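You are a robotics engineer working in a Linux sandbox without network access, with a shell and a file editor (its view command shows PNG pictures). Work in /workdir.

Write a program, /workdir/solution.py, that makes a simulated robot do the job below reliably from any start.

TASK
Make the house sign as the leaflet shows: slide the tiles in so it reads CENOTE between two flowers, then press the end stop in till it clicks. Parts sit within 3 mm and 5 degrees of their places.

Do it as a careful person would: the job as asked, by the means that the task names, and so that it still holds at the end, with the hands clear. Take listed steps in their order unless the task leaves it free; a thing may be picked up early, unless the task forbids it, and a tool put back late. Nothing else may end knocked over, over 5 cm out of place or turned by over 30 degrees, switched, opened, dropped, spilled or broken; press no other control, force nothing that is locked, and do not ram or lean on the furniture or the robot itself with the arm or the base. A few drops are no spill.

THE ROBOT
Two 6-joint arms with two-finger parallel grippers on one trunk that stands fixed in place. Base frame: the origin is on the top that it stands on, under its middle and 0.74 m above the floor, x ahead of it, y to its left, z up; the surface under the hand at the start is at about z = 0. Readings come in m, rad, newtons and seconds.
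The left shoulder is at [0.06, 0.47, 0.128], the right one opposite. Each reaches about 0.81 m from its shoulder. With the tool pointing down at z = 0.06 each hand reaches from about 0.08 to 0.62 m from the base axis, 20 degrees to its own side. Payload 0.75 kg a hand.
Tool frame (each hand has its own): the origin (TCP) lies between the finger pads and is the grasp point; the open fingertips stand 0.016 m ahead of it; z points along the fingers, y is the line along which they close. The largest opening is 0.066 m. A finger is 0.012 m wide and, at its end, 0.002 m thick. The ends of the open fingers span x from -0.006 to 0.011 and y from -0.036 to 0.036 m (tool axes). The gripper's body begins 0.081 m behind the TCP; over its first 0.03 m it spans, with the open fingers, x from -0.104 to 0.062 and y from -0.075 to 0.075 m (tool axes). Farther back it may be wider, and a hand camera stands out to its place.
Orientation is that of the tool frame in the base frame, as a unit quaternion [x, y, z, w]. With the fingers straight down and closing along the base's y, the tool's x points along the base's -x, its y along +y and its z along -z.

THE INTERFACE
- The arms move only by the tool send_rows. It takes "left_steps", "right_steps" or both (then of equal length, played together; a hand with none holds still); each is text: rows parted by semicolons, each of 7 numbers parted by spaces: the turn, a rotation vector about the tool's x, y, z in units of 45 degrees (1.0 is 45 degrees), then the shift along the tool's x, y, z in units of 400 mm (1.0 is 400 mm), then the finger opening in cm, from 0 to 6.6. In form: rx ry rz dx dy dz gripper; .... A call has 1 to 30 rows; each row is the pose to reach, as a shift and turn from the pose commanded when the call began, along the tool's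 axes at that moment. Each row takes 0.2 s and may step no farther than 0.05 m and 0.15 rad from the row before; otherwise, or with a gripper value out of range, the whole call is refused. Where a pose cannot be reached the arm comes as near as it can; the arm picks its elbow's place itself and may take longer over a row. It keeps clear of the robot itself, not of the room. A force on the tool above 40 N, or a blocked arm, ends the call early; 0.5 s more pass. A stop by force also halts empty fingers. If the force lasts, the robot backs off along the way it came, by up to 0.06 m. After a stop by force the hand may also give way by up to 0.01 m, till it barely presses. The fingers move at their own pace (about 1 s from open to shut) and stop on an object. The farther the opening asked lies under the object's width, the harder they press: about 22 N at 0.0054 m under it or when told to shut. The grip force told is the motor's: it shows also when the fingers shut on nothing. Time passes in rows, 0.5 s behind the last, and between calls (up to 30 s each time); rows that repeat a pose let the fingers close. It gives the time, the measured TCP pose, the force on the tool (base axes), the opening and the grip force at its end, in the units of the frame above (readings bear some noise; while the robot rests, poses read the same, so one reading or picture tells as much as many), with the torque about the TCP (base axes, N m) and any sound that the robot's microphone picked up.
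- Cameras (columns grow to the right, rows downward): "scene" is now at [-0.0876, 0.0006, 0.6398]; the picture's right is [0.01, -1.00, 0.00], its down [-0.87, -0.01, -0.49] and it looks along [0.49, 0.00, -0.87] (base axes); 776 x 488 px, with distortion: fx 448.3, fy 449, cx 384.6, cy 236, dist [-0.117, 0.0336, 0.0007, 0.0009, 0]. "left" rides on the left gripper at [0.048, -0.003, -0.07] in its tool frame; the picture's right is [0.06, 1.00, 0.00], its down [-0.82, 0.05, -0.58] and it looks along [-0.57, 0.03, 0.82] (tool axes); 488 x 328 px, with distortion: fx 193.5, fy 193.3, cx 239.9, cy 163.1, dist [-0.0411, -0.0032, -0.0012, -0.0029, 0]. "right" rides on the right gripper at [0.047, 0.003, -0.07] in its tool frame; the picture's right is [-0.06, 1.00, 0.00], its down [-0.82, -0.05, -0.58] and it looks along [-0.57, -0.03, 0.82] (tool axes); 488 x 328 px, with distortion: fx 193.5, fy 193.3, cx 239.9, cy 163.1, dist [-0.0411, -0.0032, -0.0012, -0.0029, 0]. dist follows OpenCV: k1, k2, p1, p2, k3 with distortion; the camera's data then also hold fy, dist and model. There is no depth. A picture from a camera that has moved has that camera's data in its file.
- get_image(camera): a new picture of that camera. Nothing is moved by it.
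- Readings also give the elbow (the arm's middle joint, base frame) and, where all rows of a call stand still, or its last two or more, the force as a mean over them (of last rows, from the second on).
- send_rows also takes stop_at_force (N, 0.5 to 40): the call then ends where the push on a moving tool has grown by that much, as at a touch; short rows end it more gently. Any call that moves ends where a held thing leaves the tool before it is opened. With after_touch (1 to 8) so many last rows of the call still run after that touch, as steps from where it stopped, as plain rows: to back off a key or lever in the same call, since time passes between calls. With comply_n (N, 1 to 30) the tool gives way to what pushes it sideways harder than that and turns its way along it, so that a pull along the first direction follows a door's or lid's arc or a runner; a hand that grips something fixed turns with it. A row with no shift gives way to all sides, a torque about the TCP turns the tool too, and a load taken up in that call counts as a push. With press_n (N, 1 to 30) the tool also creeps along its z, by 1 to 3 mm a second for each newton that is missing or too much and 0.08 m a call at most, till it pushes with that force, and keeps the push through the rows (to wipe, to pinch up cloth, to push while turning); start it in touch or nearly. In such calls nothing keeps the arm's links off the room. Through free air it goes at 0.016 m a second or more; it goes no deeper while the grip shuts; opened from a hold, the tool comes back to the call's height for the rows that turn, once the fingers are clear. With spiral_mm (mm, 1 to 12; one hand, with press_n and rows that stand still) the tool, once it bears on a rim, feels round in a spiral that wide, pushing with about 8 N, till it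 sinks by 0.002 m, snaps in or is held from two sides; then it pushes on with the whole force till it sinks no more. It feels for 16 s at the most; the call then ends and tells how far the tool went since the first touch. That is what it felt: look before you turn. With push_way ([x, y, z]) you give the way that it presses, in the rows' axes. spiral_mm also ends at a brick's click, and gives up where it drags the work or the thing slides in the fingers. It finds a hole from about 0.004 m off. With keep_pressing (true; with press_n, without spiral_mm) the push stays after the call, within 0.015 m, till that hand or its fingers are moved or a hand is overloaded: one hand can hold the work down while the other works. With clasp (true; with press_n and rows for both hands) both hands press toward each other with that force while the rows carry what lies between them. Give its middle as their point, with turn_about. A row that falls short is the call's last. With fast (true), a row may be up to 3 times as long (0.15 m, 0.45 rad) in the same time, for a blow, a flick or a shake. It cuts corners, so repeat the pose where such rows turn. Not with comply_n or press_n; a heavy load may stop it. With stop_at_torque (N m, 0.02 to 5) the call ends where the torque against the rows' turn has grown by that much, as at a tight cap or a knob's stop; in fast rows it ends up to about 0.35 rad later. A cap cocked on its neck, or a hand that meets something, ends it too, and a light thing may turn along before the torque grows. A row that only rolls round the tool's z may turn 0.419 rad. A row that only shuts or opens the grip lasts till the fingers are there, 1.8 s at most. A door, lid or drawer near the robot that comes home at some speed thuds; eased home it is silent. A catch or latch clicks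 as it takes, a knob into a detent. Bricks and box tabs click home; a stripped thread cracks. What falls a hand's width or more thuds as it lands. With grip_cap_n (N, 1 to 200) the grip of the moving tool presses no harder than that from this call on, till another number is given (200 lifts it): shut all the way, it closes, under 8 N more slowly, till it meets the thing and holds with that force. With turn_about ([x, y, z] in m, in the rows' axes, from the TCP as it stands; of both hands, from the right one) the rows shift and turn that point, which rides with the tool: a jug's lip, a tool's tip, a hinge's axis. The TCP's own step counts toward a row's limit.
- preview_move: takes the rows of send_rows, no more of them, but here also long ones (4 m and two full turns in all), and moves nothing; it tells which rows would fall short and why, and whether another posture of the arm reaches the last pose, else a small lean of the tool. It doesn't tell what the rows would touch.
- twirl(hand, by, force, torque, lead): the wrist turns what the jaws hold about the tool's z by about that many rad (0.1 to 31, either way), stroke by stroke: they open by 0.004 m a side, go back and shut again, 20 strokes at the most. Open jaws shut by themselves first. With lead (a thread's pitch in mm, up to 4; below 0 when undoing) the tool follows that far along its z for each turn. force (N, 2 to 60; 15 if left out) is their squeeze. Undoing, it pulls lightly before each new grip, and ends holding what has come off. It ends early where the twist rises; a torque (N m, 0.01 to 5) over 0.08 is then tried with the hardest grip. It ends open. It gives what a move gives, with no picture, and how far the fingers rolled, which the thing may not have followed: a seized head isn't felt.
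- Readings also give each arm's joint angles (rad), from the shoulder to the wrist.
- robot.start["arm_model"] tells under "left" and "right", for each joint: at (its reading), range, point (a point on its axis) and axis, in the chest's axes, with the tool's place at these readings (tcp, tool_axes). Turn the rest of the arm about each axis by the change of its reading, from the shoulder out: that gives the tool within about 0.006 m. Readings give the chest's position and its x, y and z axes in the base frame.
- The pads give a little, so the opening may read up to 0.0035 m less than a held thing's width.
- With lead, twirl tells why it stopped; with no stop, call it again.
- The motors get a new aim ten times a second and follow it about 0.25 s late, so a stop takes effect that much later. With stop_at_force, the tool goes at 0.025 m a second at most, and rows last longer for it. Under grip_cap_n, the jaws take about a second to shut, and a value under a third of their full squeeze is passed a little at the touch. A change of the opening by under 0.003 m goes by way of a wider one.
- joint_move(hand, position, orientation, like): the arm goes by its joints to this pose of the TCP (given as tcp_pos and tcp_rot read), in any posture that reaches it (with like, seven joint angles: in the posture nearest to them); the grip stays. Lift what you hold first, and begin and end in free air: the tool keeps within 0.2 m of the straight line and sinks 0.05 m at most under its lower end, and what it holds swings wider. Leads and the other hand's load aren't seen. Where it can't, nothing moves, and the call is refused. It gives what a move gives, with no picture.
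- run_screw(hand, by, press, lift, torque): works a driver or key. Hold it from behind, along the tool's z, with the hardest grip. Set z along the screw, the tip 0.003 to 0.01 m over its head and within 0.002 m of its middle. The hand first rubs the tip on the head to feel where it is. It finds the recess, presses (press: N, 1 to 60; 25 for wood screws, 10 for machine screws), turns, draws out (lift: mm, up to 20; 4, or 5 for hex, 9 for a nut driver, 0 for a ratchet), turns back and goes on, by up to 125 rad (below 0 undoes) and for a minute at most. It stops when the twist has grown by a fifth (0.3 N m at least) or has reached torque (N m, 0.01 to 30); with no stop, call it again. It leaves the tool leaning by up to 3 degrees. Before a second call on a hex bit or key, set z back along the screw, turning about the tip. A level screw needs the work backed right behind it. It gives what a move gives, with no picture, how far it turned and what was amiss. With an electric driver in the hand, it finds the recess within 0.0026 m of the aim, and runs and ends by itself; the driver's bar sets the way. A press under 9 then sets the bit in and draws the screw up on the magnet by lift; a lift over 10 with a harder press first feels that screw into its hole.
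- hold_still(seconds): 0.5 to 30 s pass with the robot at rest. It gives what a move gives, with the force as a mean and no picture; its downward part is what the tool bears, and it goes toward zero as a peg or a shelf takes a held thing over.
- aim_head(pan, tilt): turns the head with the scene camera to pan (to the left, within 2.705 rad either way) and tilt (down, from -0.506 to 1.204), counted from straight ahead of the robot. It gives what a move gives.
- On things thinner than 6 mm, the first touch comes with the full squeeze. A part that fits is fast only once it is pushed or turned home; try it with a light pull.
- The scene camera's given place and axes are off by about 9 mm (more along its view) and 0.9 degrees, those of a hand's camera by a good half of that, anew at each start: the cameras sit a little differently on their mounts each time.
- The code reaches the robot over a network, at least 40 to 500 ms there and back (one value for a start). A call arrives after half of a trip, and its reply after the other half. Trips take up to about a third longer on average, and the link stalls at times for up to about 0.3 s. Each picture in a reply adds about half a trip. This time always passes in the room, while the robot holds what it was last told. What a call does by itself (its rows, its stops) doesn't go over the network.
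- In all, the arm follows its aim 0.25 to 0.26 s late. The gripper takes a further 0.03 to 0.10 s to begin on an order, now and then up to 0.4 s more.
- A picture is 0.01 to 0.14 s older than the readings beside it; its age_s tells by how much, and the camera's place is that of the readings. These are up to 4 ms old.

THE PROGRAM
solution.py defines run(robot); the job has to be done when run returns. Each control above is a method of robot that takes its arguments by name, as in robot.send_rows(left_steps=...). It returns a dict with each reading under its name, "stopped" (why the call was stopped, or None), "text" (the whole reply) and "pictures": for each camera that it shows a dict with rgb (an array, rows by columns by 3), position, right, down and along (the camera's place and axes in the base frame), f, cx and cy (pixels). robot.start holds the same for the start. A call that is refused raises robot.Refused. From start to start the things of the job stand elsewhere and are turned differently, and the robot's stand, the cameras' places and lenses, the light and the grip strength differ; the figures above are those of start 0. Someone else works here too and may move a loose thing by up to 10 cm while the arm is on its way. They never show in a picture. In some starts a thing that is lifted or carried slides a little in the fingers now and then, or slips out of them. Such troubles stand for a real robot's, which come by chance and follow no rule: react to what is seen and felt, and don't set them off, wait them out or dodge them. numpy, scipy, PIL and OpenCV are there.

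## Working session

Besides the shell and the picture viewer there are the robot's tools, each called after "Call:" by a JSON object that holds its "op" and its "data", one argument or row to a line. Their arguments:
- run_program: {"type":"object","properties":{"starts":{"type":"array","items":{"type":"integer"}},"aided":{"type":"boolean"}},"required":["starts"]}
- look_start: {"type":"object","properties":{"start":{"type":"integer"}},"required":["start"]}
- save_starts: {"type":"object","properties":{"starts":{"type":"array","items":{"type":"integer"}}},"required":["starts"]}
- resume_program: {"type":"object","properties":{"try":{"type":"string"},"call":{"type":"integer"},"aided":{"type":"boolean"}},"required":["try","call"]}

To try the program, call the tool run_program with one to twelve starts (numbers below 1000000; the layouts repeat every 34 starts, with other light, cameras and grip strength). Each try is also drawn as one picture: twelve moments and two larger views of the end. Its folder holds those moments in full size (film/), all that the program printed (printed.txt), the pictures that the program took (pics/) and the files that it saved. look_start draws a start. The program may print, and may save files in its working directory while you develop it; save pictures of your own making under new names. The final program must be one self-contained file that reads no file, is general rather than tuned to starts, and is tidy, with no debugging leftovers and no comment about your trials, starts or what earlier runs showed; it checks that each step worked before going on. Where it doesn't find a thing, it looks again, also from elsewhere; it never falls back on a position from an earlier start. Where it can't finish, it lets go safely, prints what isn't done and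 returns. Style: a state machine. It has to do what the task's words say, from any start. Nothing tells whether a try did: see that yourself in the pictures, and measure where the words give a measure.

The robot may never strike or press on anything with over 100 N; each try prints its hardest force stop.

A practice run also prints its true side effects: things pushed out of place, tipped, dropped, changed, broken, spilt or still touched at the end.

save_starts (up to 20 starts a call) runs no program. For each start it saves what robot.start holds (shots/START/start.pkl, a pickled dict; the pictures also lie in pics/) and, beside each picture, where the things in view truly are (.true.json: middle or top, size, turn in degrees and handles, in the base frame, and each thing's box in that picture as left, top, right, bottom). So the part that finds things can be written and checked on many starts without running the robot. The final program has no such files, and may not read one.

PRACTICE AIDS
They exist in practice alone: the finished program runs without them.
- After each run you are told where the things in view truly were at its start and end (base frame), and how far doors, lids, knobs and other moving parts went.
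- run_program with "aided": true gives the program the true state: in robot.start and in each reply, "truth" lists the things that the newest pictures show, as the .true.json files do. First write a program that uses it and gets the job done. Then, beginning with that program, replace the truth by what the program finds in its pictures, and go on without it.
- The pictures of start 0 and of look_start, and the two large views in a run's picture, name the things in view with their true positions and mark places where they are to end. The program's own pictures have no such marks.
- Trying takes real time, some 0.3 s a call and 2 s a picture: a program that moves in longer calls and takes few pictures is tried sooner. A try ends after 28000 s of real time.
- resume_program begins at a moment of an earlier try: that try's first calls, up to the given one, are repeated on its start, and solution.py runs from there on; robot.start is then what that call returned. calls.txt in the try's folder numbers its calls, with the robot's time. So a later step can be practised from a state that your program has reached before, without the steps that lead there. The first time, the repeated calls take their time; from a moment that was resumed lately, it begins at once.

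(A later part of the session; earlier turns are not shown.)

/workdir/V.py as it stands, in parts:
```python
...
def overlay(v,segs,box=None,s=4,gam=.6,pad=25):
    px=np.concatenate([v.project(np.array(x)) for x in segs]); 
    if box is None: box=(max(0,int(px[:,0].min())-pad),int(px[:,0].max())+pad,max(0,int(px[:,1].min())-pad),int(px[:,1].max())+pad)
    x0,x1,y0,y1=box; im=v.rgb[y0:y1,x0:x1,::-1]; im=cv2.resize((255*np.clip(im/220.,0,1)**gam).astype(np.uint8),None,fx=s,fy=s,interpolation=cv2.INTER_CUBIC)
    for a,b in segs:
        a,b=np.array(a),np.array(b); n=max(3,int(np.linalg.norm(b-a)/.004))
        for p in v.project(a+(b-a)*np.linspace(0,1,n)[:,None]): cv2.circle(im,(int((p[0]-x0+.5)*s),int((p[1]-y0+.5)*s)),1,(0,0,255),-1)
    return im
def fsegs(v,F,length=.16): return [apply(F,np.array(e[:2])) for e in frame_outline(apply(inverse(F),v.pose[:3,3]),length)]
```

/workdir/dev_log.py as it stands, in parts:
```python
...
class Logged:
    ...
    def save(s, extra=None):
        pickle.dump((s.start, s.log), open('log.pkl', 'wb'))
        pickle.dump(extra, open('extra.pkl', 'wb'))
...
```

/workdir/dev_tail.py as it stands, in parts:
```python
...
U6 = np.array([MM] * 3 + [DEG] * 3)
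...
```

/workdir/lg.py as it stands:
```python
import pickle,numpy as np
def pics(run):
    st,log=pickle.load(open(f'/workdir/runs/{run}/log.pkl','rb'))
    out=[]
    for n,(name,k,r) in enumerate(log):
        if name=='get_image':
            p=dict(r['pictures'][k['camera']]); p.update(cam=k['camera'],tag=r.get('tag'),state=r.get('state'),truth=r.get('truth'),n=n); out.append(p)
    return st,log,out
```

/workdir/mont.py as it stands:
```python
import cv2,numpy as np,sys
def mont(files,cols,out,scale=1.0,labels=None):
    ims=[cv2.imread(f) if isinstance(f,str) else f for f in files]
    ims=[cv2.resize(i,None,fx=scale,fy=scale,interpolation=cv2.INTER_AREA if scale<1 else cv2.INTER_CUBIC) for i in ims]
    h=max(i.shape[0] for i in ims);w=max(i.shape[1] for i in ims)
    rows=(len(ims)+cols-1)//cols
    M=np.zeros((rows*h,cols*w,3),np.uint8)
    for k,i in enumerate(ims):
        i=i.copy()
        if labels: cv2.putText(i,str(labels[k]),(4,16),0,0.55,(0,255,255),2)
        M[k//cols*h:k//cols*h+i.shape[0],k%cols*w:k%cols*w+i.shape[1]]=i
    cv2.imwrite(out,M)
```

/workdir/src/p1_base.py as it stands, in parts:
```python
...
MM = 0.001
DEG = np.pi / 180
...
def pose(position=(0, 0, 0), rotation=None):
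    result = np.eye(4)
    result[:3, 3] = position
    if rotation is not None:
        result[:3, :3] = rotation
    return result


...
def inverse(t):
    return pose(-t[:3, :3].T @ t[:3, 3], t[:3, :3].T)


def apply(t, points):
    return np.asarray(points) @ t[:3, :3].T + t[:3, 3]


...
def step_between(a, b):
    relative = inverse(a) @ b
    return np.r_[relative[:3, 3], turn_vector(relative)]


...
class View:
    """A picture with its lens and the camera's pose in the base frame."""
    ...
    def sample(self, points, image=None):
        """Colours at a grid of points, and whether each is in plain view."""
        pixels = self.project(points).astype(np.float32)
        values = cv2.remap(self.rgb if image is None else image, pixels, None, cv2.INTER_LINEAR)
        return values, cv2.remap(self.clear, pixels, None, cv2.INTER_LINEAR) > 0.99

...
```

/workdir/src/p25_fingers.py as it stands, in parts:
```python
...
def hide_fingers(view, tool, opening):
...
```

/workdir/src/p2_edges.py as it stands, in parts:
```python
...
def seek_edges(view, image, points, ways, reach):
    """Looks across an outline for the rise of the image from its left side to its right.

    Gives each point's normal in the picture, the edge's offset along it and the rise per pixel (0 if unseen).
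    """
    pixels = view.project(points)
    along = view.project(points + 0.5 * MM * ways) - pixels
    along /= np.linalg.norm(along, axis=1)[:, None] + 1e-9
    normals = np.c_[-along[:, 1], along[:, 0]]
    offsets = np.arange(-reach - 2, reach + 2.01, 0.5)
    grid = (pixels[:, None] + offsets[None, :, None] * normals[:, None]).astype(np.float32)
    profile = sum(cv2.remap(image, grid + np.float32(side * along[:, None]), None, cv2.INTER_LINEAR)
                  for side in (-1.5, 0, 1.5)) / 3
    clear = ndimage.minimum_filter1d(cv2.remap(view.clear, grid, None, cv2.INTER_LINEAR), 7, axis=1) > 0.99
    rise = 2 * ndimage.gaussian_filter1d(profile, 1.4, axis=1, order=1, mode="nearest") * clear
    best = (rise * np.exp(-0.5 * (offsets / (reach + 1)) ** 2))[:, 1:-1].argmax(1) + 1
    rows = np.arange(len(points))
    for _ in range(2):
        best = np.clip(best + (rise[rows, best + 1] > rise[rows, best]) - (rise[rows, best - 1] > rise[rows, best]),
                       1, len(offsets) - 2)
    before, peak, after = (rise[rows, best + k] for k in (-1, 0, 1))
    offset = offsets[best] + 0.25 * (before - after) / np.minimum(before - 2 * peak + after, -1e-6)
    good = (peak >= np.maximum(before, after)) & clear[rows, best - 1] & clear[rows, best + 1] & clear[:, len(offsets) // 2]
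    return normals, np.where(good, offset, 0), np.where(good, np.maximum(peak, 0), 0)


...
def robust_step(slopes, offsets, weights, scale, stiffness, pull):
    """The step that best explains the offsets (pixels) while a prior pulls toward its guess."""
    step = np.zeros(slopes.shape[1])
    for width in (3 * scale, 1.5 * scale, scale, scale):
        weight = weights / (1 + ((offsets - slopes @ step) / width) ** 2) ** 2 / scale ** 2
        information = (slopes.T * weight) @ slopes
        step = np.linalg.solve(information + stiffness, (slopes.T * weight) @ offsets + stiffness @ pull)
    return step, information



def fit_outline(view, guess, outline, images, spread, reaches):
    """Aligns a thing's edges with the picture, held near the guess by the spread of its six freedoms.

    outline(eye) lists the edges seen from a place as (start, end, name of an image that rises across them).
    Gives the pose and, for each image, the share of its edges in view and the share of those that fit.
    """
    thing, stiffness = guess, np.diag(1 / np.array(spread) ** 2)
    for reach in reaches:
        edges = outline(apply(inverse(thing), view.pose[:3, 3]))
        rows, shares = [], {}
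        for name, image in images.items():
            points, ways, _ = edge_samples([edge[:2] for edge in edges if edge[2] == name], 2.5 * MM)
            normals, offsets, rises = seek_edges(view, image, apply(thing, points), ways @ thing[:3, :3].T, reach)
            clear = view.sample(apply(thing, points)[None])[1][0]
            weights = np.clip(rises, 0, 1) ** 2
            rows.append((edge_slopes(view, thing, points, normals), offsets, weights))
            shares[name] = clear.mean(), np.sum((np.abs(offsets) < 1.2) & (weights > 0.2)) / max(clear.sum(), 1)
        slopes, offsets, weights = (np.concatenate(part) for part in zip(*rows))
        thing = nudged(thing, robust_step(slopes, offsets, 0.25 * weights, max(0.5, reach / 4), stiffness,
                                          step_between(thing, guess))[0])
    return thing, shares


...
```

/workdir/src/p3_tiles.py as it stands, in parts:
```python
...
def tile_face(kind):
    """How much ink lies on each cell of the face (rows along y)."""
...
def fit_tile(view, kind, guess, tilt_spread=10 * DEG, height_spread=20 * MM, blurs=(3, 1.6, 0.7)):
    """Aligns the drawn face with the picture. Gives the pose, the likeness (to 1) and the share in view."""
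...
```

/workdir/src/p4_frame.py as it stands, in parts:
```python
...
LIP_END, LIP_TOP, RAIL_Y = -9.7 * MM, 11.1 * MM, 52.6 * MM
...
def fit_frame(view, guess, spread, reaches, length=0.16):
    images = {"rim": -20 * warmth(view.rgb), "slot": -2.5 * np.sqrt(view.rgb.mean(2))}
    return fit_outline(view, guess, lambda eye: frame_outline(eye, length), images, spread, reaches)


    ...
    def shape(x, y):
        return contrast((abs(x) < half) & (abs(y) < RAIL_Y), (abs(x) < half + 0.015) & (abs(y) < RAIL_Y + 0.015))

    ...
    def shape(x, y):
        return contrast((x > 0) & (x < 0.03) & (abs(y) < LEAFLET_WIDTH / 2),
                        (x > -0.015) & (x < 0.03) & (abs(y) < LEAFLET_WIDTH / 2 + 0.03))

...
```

View /workdir/runs/008_start0/film.png

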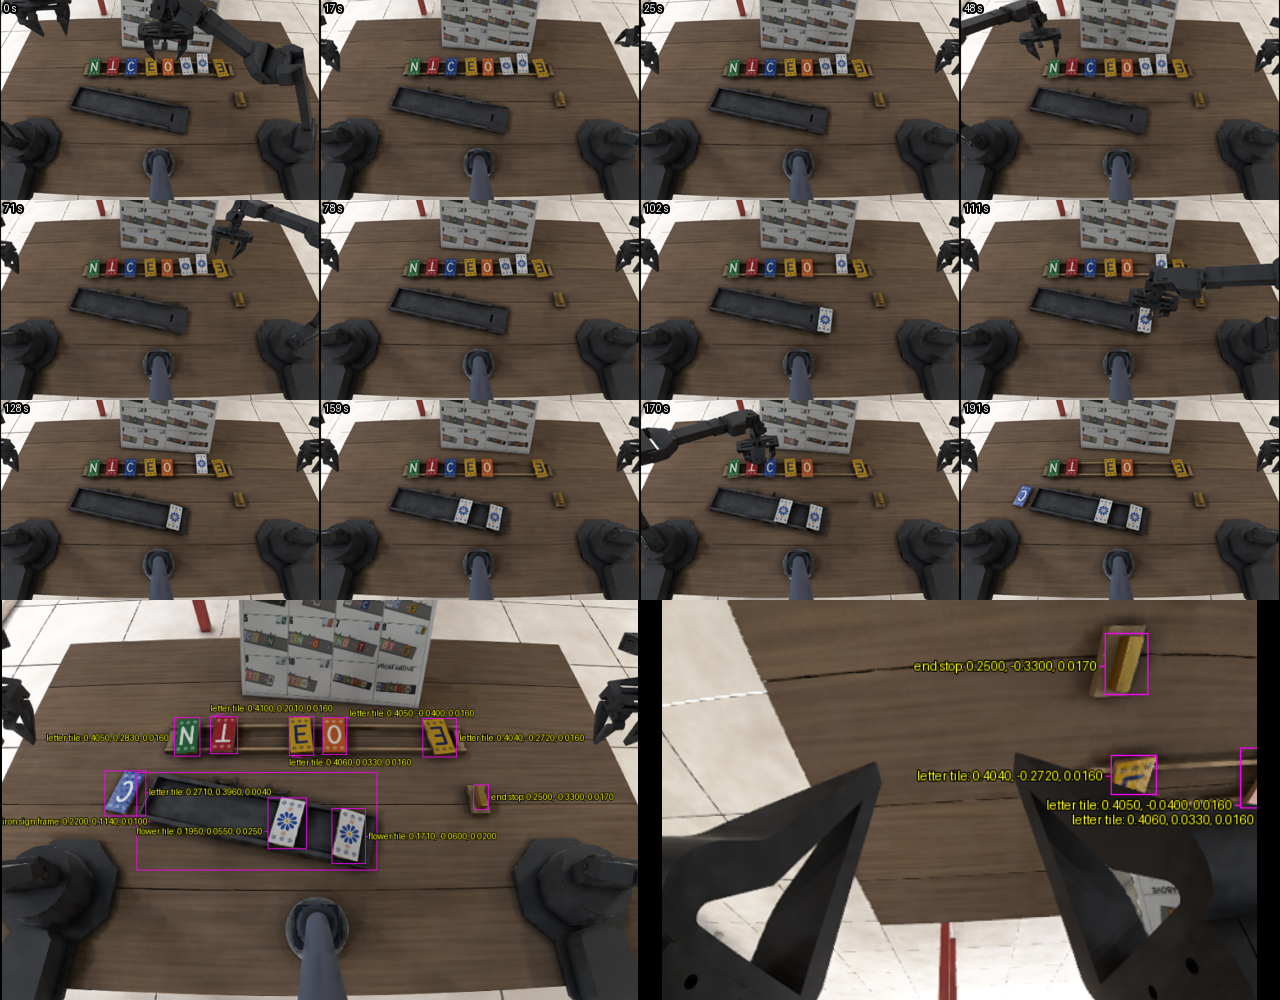

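```bash
cd /workdir && cat > vw.py <<'E'
from V import *
import sys
def load(run):
    st,log,P=pics(run); views=pickle.load(open(f'runs/{run}/views.pkl','rb'))
    byn={p['n']+1:p for p in P}; out={}
    for w in views:
        v=View(byn[w['n']]); v.pose=w['pose']; v.info=w; v.truth=byn[w['n']]['truth']
        if w['tool'] is not None: hide_fingers(v,w['tool'],w['opening'])
        out[w['n']]=v
    return out
def full(v,segs=(),s=2,gam=.6):
    h,w=v.clear.shape
    return overlay(v,list(segs) or [np.array([v.pose[:3,3]+v.pose[:3,2],v.pose[:3,3]+1.01*v.pose[:3,2]])],(0,w,0,h),s,gam)
if __name__=='__main__':
    ims=[];lab=[]
    for a in sys.argv[1:]:
        run,ns=a.split(':'); V=load(run)
        for n in ns.split(','):
            v=V[int(n)]; F=v.info['frame']
            ims.append(full(v,fsegs(v,F) if F is not None else (),s=2 if v.clear.shape[0]<400 else 1)); lab.append(f'{run} {n}')
    mont(ims,2 if len(ims)>1 else 1,'v/vw.png',labels=lab)
E
python vw.py 008_start0:42,52,54 008_start10:42 2>&1 | tail -3; grep -v "^[A-Z*] \[" runs/008_start4/notes.txt | sed -n '28,200p' | cut -c1-220
```

```text
    v=V[int(n)]; F=v.info['frame']
      ~^^^^^^^^
KeyError: 42
[42] plan * 0.19 right [0. 0. 0.] False
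[44] spot * 0.99 1.00 [-1.06 -2.39  2.49 -0.28 -0.2  -0.19]
[45] grasp miss [ 0.16  0.41 -0.54]
[46] gripped 47.00 26.50
[46] == lay_tile 0 right 90.60
[48] held 0.88 0.98 [-0.05 -0.53  1.11 -0.38  0.33  0.  ]
[48] frame [0.25 0.9  0.81 0.48] [ 2.73  0.94 -0.92 -0.06 -0.   -0.73] [ 173.43 -246.02    8.67]
[50] held 0.91 0.98 [-0.    0.04 -0.13 -0.   -0.24 -0.  ]
[50] frame [0.21 0.73 0.65 0.76] [ 0.65 -0.25  0.75  0.03 -0.02 -0.25] [ 173.06 -246.6     9.42]
[52] above [-0.06  0.12  8.69  0.17  0.1   0.07]
[53] down [-0.32  0.36  1.41  0.18  0.35  0.31]
[56] held 0.92 1.00 [-0.07 -0.2   0.07 -0.12 -0.46 -0.09]
[56] frame [0.21 0.75 0.54 1.  ] [-0.34  0.08 -0.28  0.   -0.01  0.15] [ 173.2  -246.29    9.14]
[56] laid [-0.19  0.25  1.85  0.07 -0.12  0.18] tip [41.91  1.16  1.47]
[56] == slide_tile 0 right 102.80
[57] slide 0.50 [ 1.82 -0.46 -0.22] [-2.5, -2.7, -2.9]
[58] slide 1 [0.18 0.06 0.57] [0.0, -0.6, 0.6]
[60] frame [0.7  0.97 1.   0.46] [-0.14  0.15 -0.24  0.14  0.1   0.46] [ 173.38 -246.19    8.89]
[60] spot * 0.83 0.97 [0.04 0.05 1.71 0.92 0.14 0.12]
[60] slid None
[60] TROUBLE the tile did not slide in
[60] == recover 0 right 110.50
[60] == survey 0 right 110.50
[62] survey * [ 172.9  -243.27    9.6    -0.     -0.   -100.1 ] 
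[62] == fetch_tile 1 right 114.40
[62] plan C 2.72 right [  25.05   -0.   -178.25] False
[65] spot C 0.99 1.00 [-1.19  0.72  1.13 -0.21  0.47  0.16]
[68] grasp miss [-0.41  0.14 -0.01]
[69] gripped 47.10 26.50
[69] == lay_tile 1 right 132.70
[71] held 0.96 0.99 [ 0.02 -0.76  0.39  0.19 -0.35 -0.13]
[71] frame [0.18 0.89 0.65 0.59] [ 1.65  2.37 -0.94  0.02 -0.    0.11] [ 174.94 -245.31    8.66]
[73] held 0.97 0.99 [ 0.01 -0.01 -0.02 -0.01 -0.03  0.01]
[73] frame [0.25 0.96 0.5  0.62] [-0.58 -0.01  0.42  0.01 -0.03  0.48] [ 175.04 -244.74    9.09]
[75] above [-0.36 -0.14  8.72 -0.1  -0.01 -0.11]
[76] down [-1.37 -0.11  1.19  0.26  0.53 -0.  ]
[79] held 0.97 1.00 [ 0.19 -0.16  0.2  -0.09 -0.81 -0.04]
[79] frame [0.25 0.98 0.42 0.55] [-0.13 -0.04  0.09  0.02 -0.03 -0.04] [ 175.01 -244.61    9.18]
[79] laid [-1.32  0.02  1.54  0.25 -0.14 -0.1 ] tip [40.34  0.56  3.54]
[79] == slide_tile 1 right 145.50
[80] slide 0.50 [1.27 0.21 0.66] [2.3, 0.8, -2.2]
[81] slide 1 [ 0.71 -0.24  0.62] [0.6, 1.8, 0.6]
[83] frame [0.7  0.95 1.   0.5 ] [ 1.28  0.56  0.23  0.01 -0.12 -0.26] [ 175.36 -245.96    9.41]
[83] spot C 0.99 0.99 [ 0.28  0.39  0.96  0.88  0.25 -1.35]
[83] slid [-1.   -0.29  0.73  0.88  0.25 -1.09]
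[83] == fetch_tile 2 right 153.40
[83] plan E 0.19 right [0. 0. 0.] False
[85] spot E 0.99 1.00 [-1.24 -2.58  3.31  0.43 -0.37 -0.37]
[87] grasp miss [-0.36 -0.26  0.74]
[88] gripped 47.10 26.60
[88] == lay_tile 2 right 165.30
[90] held 0.92 0.99 [-0.02 -0.26  0.8   0.34 -0.47  0.16]
[90] frame [0.25 0.96 0.88 0.78] [ 0.91 -2.34 -0.64 -0.05 -0.01 -0.98] [ 172.9  -246.46    8.77]
[92] held 0.94 0.99 [-0.04  0.01 -0.04  0.02 -0.08  0.02]
[92] frame [0.23 0.74 0.65 1.  ] [ 0.31  0.49  0.1   0.04 -0.03  0.  ] [ 173.32 -246.85    8.87]
[95] above [ 0.33  0.69  9.29 -0.    0.1   0.12]
[96] down [-0.01  0.26  0.84  0.1   0.29  0.02]
[99] held 0.96 1.00 [-0.02  0.19  0.4   0.37 -0.82 -0.11]
[99] frame [0.22 0.8  0.54 0.93] [ 0.28 -0.44  0.27  0.01 -0.02 -0.16] [ 172.83 -247.04    9.14]
[99] laid [-0.64  0.82  1.02  0.56 -0.39  0.08] tip [41.31  0.49  1.79]
[99] == slide_tile 2 right 179.10
[100] slide 0.50 [1.   0.37 0.03] [-0.3, -2.3, 1.7]
[101] slide 1 [ 0.65 -0.82 -1.01] [-2.8, -6.7, -2.7]
[103] frame [0.69 0.97 1.   0.04] [-1.45  0.49  0.5   0.   -0.13  0.36] [ 173.59 -245.72    9.64]
[103] spot E 0.91 0.96 [ 0.34  0.65  0.54  0.39  0.56 -0.17]
[103] slid [ 1.79  0.29  0.04  0.39  0.56 -0.53]
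[103] == fetch_tile 3 right 187.10
[103] plan N 4.31 left [0. 0. 0.] True
[106] spot N 0.97 1.00 [-2.44  0.66  0.7  -1.28 -0.92  0.24]
[107] grasp miss [-0.81  1.44  0.63]
[109] gripped 47.20 26.30
[109] == pass_tile 3 left 198.70
[111] held 0.99 0.99 [ 0.06  0.02 -0.48  0.26  1.01  0.51]
[111] frame [0. 0. 0. 0.] [0. 0. 0. 0. 0. 0.] [ 173.59 -245.72    9.64]
[111] TROUBLE the frame is not where it was
[111] == recover 3 left 202.50
[113] == survey 3 left 204.40
[115] survey N*CE [ 172.95 -243.29    9.6    -0.     -0.   -100.09] 
[115] TROUBLE the sign reads N*CE
[115] == recover 3 left 208.80
[115] == survey 3 left 208.80
[116] survey N*CE [ 172.88 -243.24    9.72   -0.     -0.   -100.13] 
[116] TROUBLE the sign reads N*CE
[116] == recover 3 left 208.80
[116] == survey 3 left 208.80
[117] survey N*CE [ 173.   -243.31    9.61   -0.     -0.   -100.09] 
[117] TROUBLE the sign reads N*CE
```

```bash
cd /workdir && python vw.py 008_start0:42,52,54 008_start4:50,60,111 2>&1 | tail -3;  grep -v "^[A-Z*] \[" runs/008_start10/notes.txt | grep -n -A100 "== survey" | cut -c1-220 | head -70
```

```text
26:[39] == survey 0 None 80.30
27-[41] survey  [307.83  59.59  10.83   0.     0.    64.48] 
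28-[41] == fetch_tile 0 None 85.70
29-[41] plan * 3.52 right [0. 0. 0.] True
30-[43] spot * 0.99 1.00 [-1.64 -3.67  4.23  0.21  0.09  0.15]
31-[44] grasp miss [-0.35 -0.68  0.5 ]
32-[45] gripped 47.10 27.30
33-[45] == pass_tile 0 right 98.80
34-[47] held 0.92 0.99 [ 0.06 -0.1   0.23  0.21  0.15 -0.02]
35-[47] frame [0.38 0.73 1.   1.  ] [ 1.17 -2.59 -2.23 -0.24  0.13 -0.57] [310.66  59.53   8.61]
36-[49] held 0.92 0.99 [-0.01 -0.01 -0.01  0.01  0.04 -0.  ]
37-[49] frame [0.25 0.75 0.88 0.96] [ 1.61  0.22 -2.25 -0.24 -0.22 -0.3 ] [311.17  61.08   6.36]
38-[51] above [ 0.22  0.12  5.34  0.03 -0.11  0.04]
39-[52] down [ 0.55  0.14  1.85 -0.06 -0.25  0.03]
40-[55] held 0.92 1.00 [ 0.05  0.88 -0.46 -0.25  0.48 -0.06]
41-[55] frame [0.26 0.76 0.77 0.95] [ 0.24 -0.05 -0.28 -0.09 -0.23  0.08] [311.32  61.27   6.08]
42-[55] laid [ 0.63  0.39  1.77 -0.42  0.2  -0.1 ] tip [-76.81  -0.76  14.82]
43-[56] == fetch_tile 0 right 118.70
44-[56] plan * 0.15 left [  -0.   -0. -180.] False
45-[60] spot * 0.99 1.00 [-0.22  1.64  2.82  0.23  0.08  0.12]
46-[61] grasp miss [-0.86 -1.02 -0.07]
47-[62] gripped 47.30 26.00
48-[62] == lay_tile 0 left 135.90
49-[64] held 0.90 0.99 [-0.05  0.24  0.46  0.07  0.13  0.18]
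50-[64] frame [0.02 1.   0.62 0.75] [-2.15  2.59  0.71 -0.05 -0.01  0.22] [308.05  60.49   6.79]
51-[64] TROUBLE the frame is not where it was
52-[64] == recover 0 left 139.20
53:[66] == survey 0 left 142.00
54-[68] survey  [292.53  24.62   9.     0.     0.    64.63] 
55-[68] == fetch_tile 0 left 146.90
56-[68] plan * 0.55 left [0. 0. 0.] False
57-[70] spot * 0.99 1.00 [ 0.02 -1.6   2.09 -0.12  0.29  0.27]
58-[71] grasp miss [-1.21  1.18  0.84]
59-[73] gripped 47.00 25.90
60-[73] == lay_tile 0 left 160.90
61-[76] held 0.90 0.99 [ 0.07 -0.78  0.44  0.31  0.2   0.06]
62-[76] frame [0.25 0.63 0.65 0.  ] [-0.61  0.46  0.   -0.01  0.    0.02] [291.85  24.26   9.  ]
63-[78] held 0.90 0.99 [ 0.03  0.04  0.17  0.31  0.43 -0.1 ]
64-[78] frame [0.19 0.65 0.54 0.14] [-0.99 -0.27 -0.   -0.02 -0.01 -0.65] [291.67  23.25   9.  ]
65-[81] above [-1.12 -1.71 12.69 -0.51  0.4  -0.14]
66-[82] down [-1.17 -1.9  11.51 -1.03  0.63  0.1 ]
67-[85] held 0.24 0.91 [ 5.06 -3.5  12.6  -4.81  3.47 32.18]
68-[85] TROUBLE the tile is not between the fingers
69-[85] == recover 0 left 182.50
70:[85] == survey 0 left 182.50
71-[88] survey  [ 141.07 -295.81    8.89   -0.     -0.   -115.3 ] 
72-[88] == fetch_tile 0 left 192.20
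73-[88] plan * 1.08 right [0. 0. 0.] False
74-[90] spot * 0.98 1.00 [-0.39 -1.58  1.38  0.5   0.24  0.04]
75-[91] grasp miss [-0.89 -0.57 -0.43]
76-[92] gripped 47.20 25.90
77-[92] == lay_tile 0 right 205.60
78-[93] TEXT None ["right hand out of reach, approached as far as the arm can: row 14 (row 14: the arm would meet the robot's body; short by 0.009 m and 0.017 rad)"]
79-[93] TROUBLE the right arm stopped short (out of reach)
80-[93] == recover 0 right 209.30
81-[96] TEXT None ['heard: thud']
82:[96] == survey 0 right 213.20
83-[98] survey  [ 135.23 -306.79    9.14   -0.     -0.   -115.26] 
84-[98] == fetch_tile 0 right 216.90
85-[98] plan * 3.29 right [0. 0. 0.] False
86-[99] TEXT stopped in row 12 (right hand): the arm was blocked (arm near the robot's body); the commanded pose is now the measured one ["right hand out of reach, approached as far as the arm can: row 12 (row 12: the ar
87-[99] TROUBLE the right arm stopped short (stopped in row 12 (right hand): the arm was blocked (arm near the robot's body); the commanded pose is now the measured one)
88-[99] == recover 0 right 224.90
89-[100] TEXT None ['stops so far: 1']
90-[101] TEXT None ['stops so far: 1']
91:[101] == survey 0 right 227.60
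92-[102] TEXT None ['stops so far: 1']
93-[103] survey  [ 135.5  -306.98    9.06   -0.     -0.   -115.22] 
94-[103] == fetch_tile 0 right 230.80
95-[103] plan * 3.34 right [0. 0. 0.] False
```

View /workdir/v/vw.png

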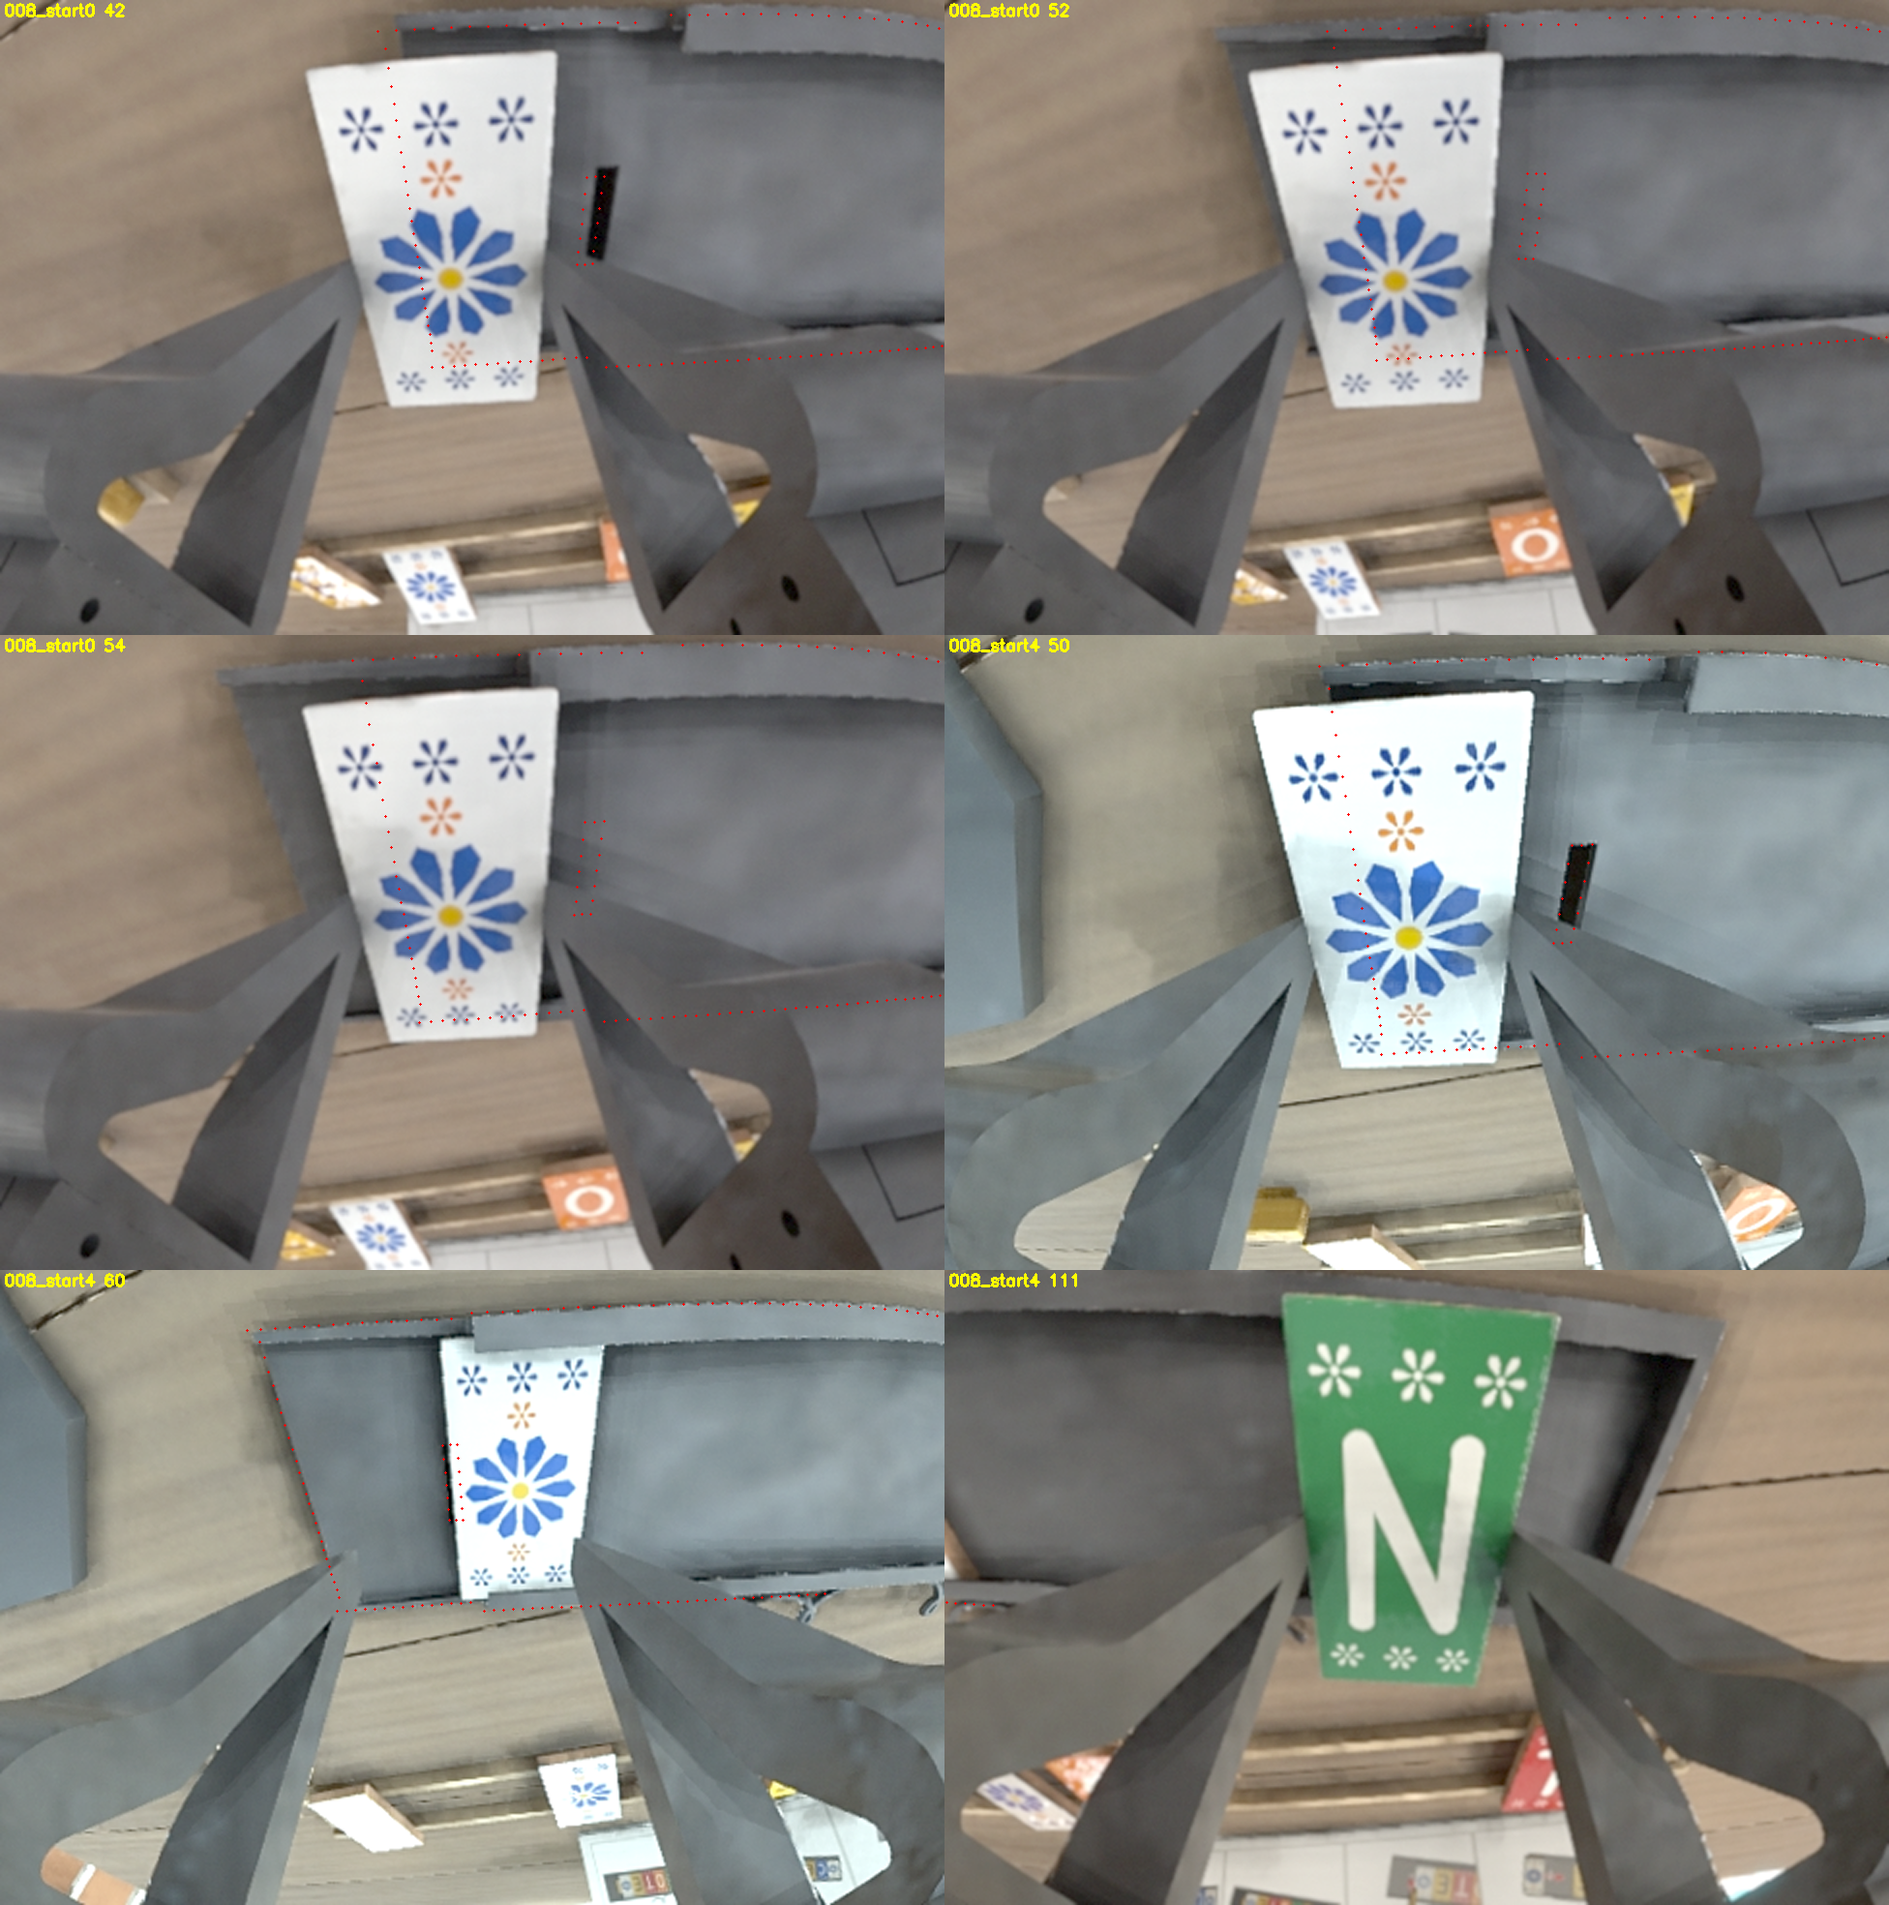

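```bash
cd /workdir && cat > t8.py <<'E'
from vw import *
ims=[]
acc=[]
for run,ns in (('008_start0',(42,52,54)),('008_start4',(48,50)),('008_start10',(47,64,76))):
    V=load(run)
    for n in ns:
        v=V[n]; t,l,s=fit_tile(v,'*',v.info['tool']@v.info['hold'])
        x,y=np.meshgrid(np.arange(-26,26.01,.25),np.arange(-49.5,49.51,.25))
        c,cl=v.sample(apply(t,np.stack([x,y,0*x],-1)*MM))
        if apply(inverse(t),v.pose[:3,3])[1]>0: c=c[::-1,::-1]
        acc.append(c/np.percentile(c,80,axis=(0,1)))
m=np.mean(acc,0); np.save('v/flower.npy',m)
f=np.pad(tile_face('*'),8)
a=np.clip(m*220,0,255).astype(np.uint8)[...,::-1].copy()
b=cv2.resize(a,None,fx=2,fy=2,interpolation=cv2.INTER_CUBIC); c=b.copy()
F=cv2.resize(f,None,fx=2,fy=2)
cs,_=cv2.findContours((F>.3).astype(np.uint8),cv2.RETR_LIST,cv2.CHAIN_APPROX_NONE); cv2.drawContours(c,cs,-1,(0,0,255),1)
cv2.imwrite('v/a.png',np.hstack([b,c]))
E
python t8.py
```

```text
(no output)
```

View /workdir/v/a.png

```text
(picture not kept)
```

```bash
cd /workdir && python - <<'E'
import re
p='src/p2_edges.py'; s=open(p).read()
s=s.replace('''    """Looks across an outline for the rise of the image from its left side to its right.

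    Gives each point's normal in the picture, the edge's offset along it and the rise per pixel (0 if unseen).
    """''','''    """Looks across an outline for the rise of the image from its left side to its right; in colour, for any change.

    Gives each point's normal in the picture, the edge's offset along it and the rise per pixel (-1 if out of view).
    """''')
s=s.replace('''    rise = 2 * ndimage.gaussian_filter1d(profile, 1.4, axis=1, order=1, mode="nearest") * clear
''','''    rise = 2 * ndimage.gaussian_filter1d(profile, 1.4, axis=1, order=1, mode="nearest")
    rise = clear * (np.linalg.norm(rise, axis=2) if image.ndim == 3 else rise)
''')
s=s.replace('''    good = (peak >= np.maximum(before, after)) & clear[rows, best - 1] & clear[rows, best + 1] & clear[:, len(offsets) // 2]
    return normals, np.where(good, offset, 0), np.where(good, np.maximum(peak, 0), 0)''','''    good = (peak >= np.maximum(before, after)) & clear[rows, best - 1] & clear[rows, best + 1]
    return normals, good * offset, np.where(clear[:, len(offsets) // 2], good * np.maximum(peak, 0), -1)''')
s=s.replace('''    Gives the pose and, for each image, the share of its edges in view and the share of those that fit.''','''    Gives the pose and, for each image, how many points of its edges are in view and the share of those that fit.''')
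s=s.replace('''            clear = view.sample(apply(thing, points)[None])[1][0]
''','')
s=s.replace('''            shares[name] = clear.mean(), np.sum((np.abs(offsets) < 1.2) & (weights > 0.2)) / max(clear.sum(), 1)''','''            count = np.sum(rises >= 0)
            shares[name] = count, np.sum((np.abs(offsets) < 1.2) & (weights > 0.2)) / max(count, 1)''')
s=s.replace("return step, information\n\n\n\n","return step, information\n\n\n")
open(p,'w').write(s)
E
cat > t9.py <<'E'
# residuals of candidate frame edges in hand pictures, by edge, in mm
from vw import *
import collections
def model(eye,P):
    ed=[]
    corners=[(-P['sx'],P['sy'],0),(P['sx'],P['sy'],0),(P['sx'],-P['sy'],0),(-P['sx'],-P['sy'],0)]
    return ed
ims=[]
for run,ns in (('008_start4',(60,83,103)),('008_start10',(47,))):
    V=load(run)
    for n in ns:
        v=V[n]; F=v.info['frame']
        F,sh=fit_frame(v,F,(6*MM,6*MM,2*MM,DEG/2,DEG/2,2*DEG),(12,7,4,2,2))
        print(n,sh,step_between(np.eye(4),F)/U6,apply(inverse(F),v.pose[:3,3])/MM)
        segs=fsegs(v,F)+[apply(F,np.array([(-.16,s*.0426,LIP_TOP),(LIP_END,s*.0426,LIP_TOP)])) for s in (1,-1)]+[apply(F,np.array([(LIP_END,s*.0426,LIP_TOP),(LIP_END,s*RAIL_Y,LIP_TOP)])) for s in (1,-1)]
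        ims.append(overlay(v,segs,(60,400,0,200),2.5 if 0 else 2,.7))
mont(ims,2,'v/a.png')
E
python t9.py
```

```text
60 {'rim': (np.int64(145), np.float64(0.9793103448275862)), 'slot': (np.int64(26), np.float64(0.46153846153846156))} [ 173.38 -246.19    8.89    0.19   -0.05 -100.48] [ -8.5  -49.71 137.04]
83 {'rim': (np.int64(145), np.float64(0.9586206896551724)), 'slot': (np.int64(26), np.float64(0.5))} [ 175.36 -245.96    9.41   -0.1    -0.1   -99.81] [  0.68  22.98 148.04]
103 {'rim': (np.int64(143), np.float64(0.965034965034965)), 'slot': (np.int64(26), np.float64(0.038461538461538464))} [ 173.59 -245.72    9.64   -0.11   -0.1  -100.59] [ -4.13 -48.65 133.46]
47 {'rim': (np.int64(104), np.float64(0.6057692307692307)), 'slot': (np.int64(26), np.float64(1.0))} [310.72  59.61   8.46  -0.28  -0.06  63.92] [-84.12 -39.3  134.17]
```

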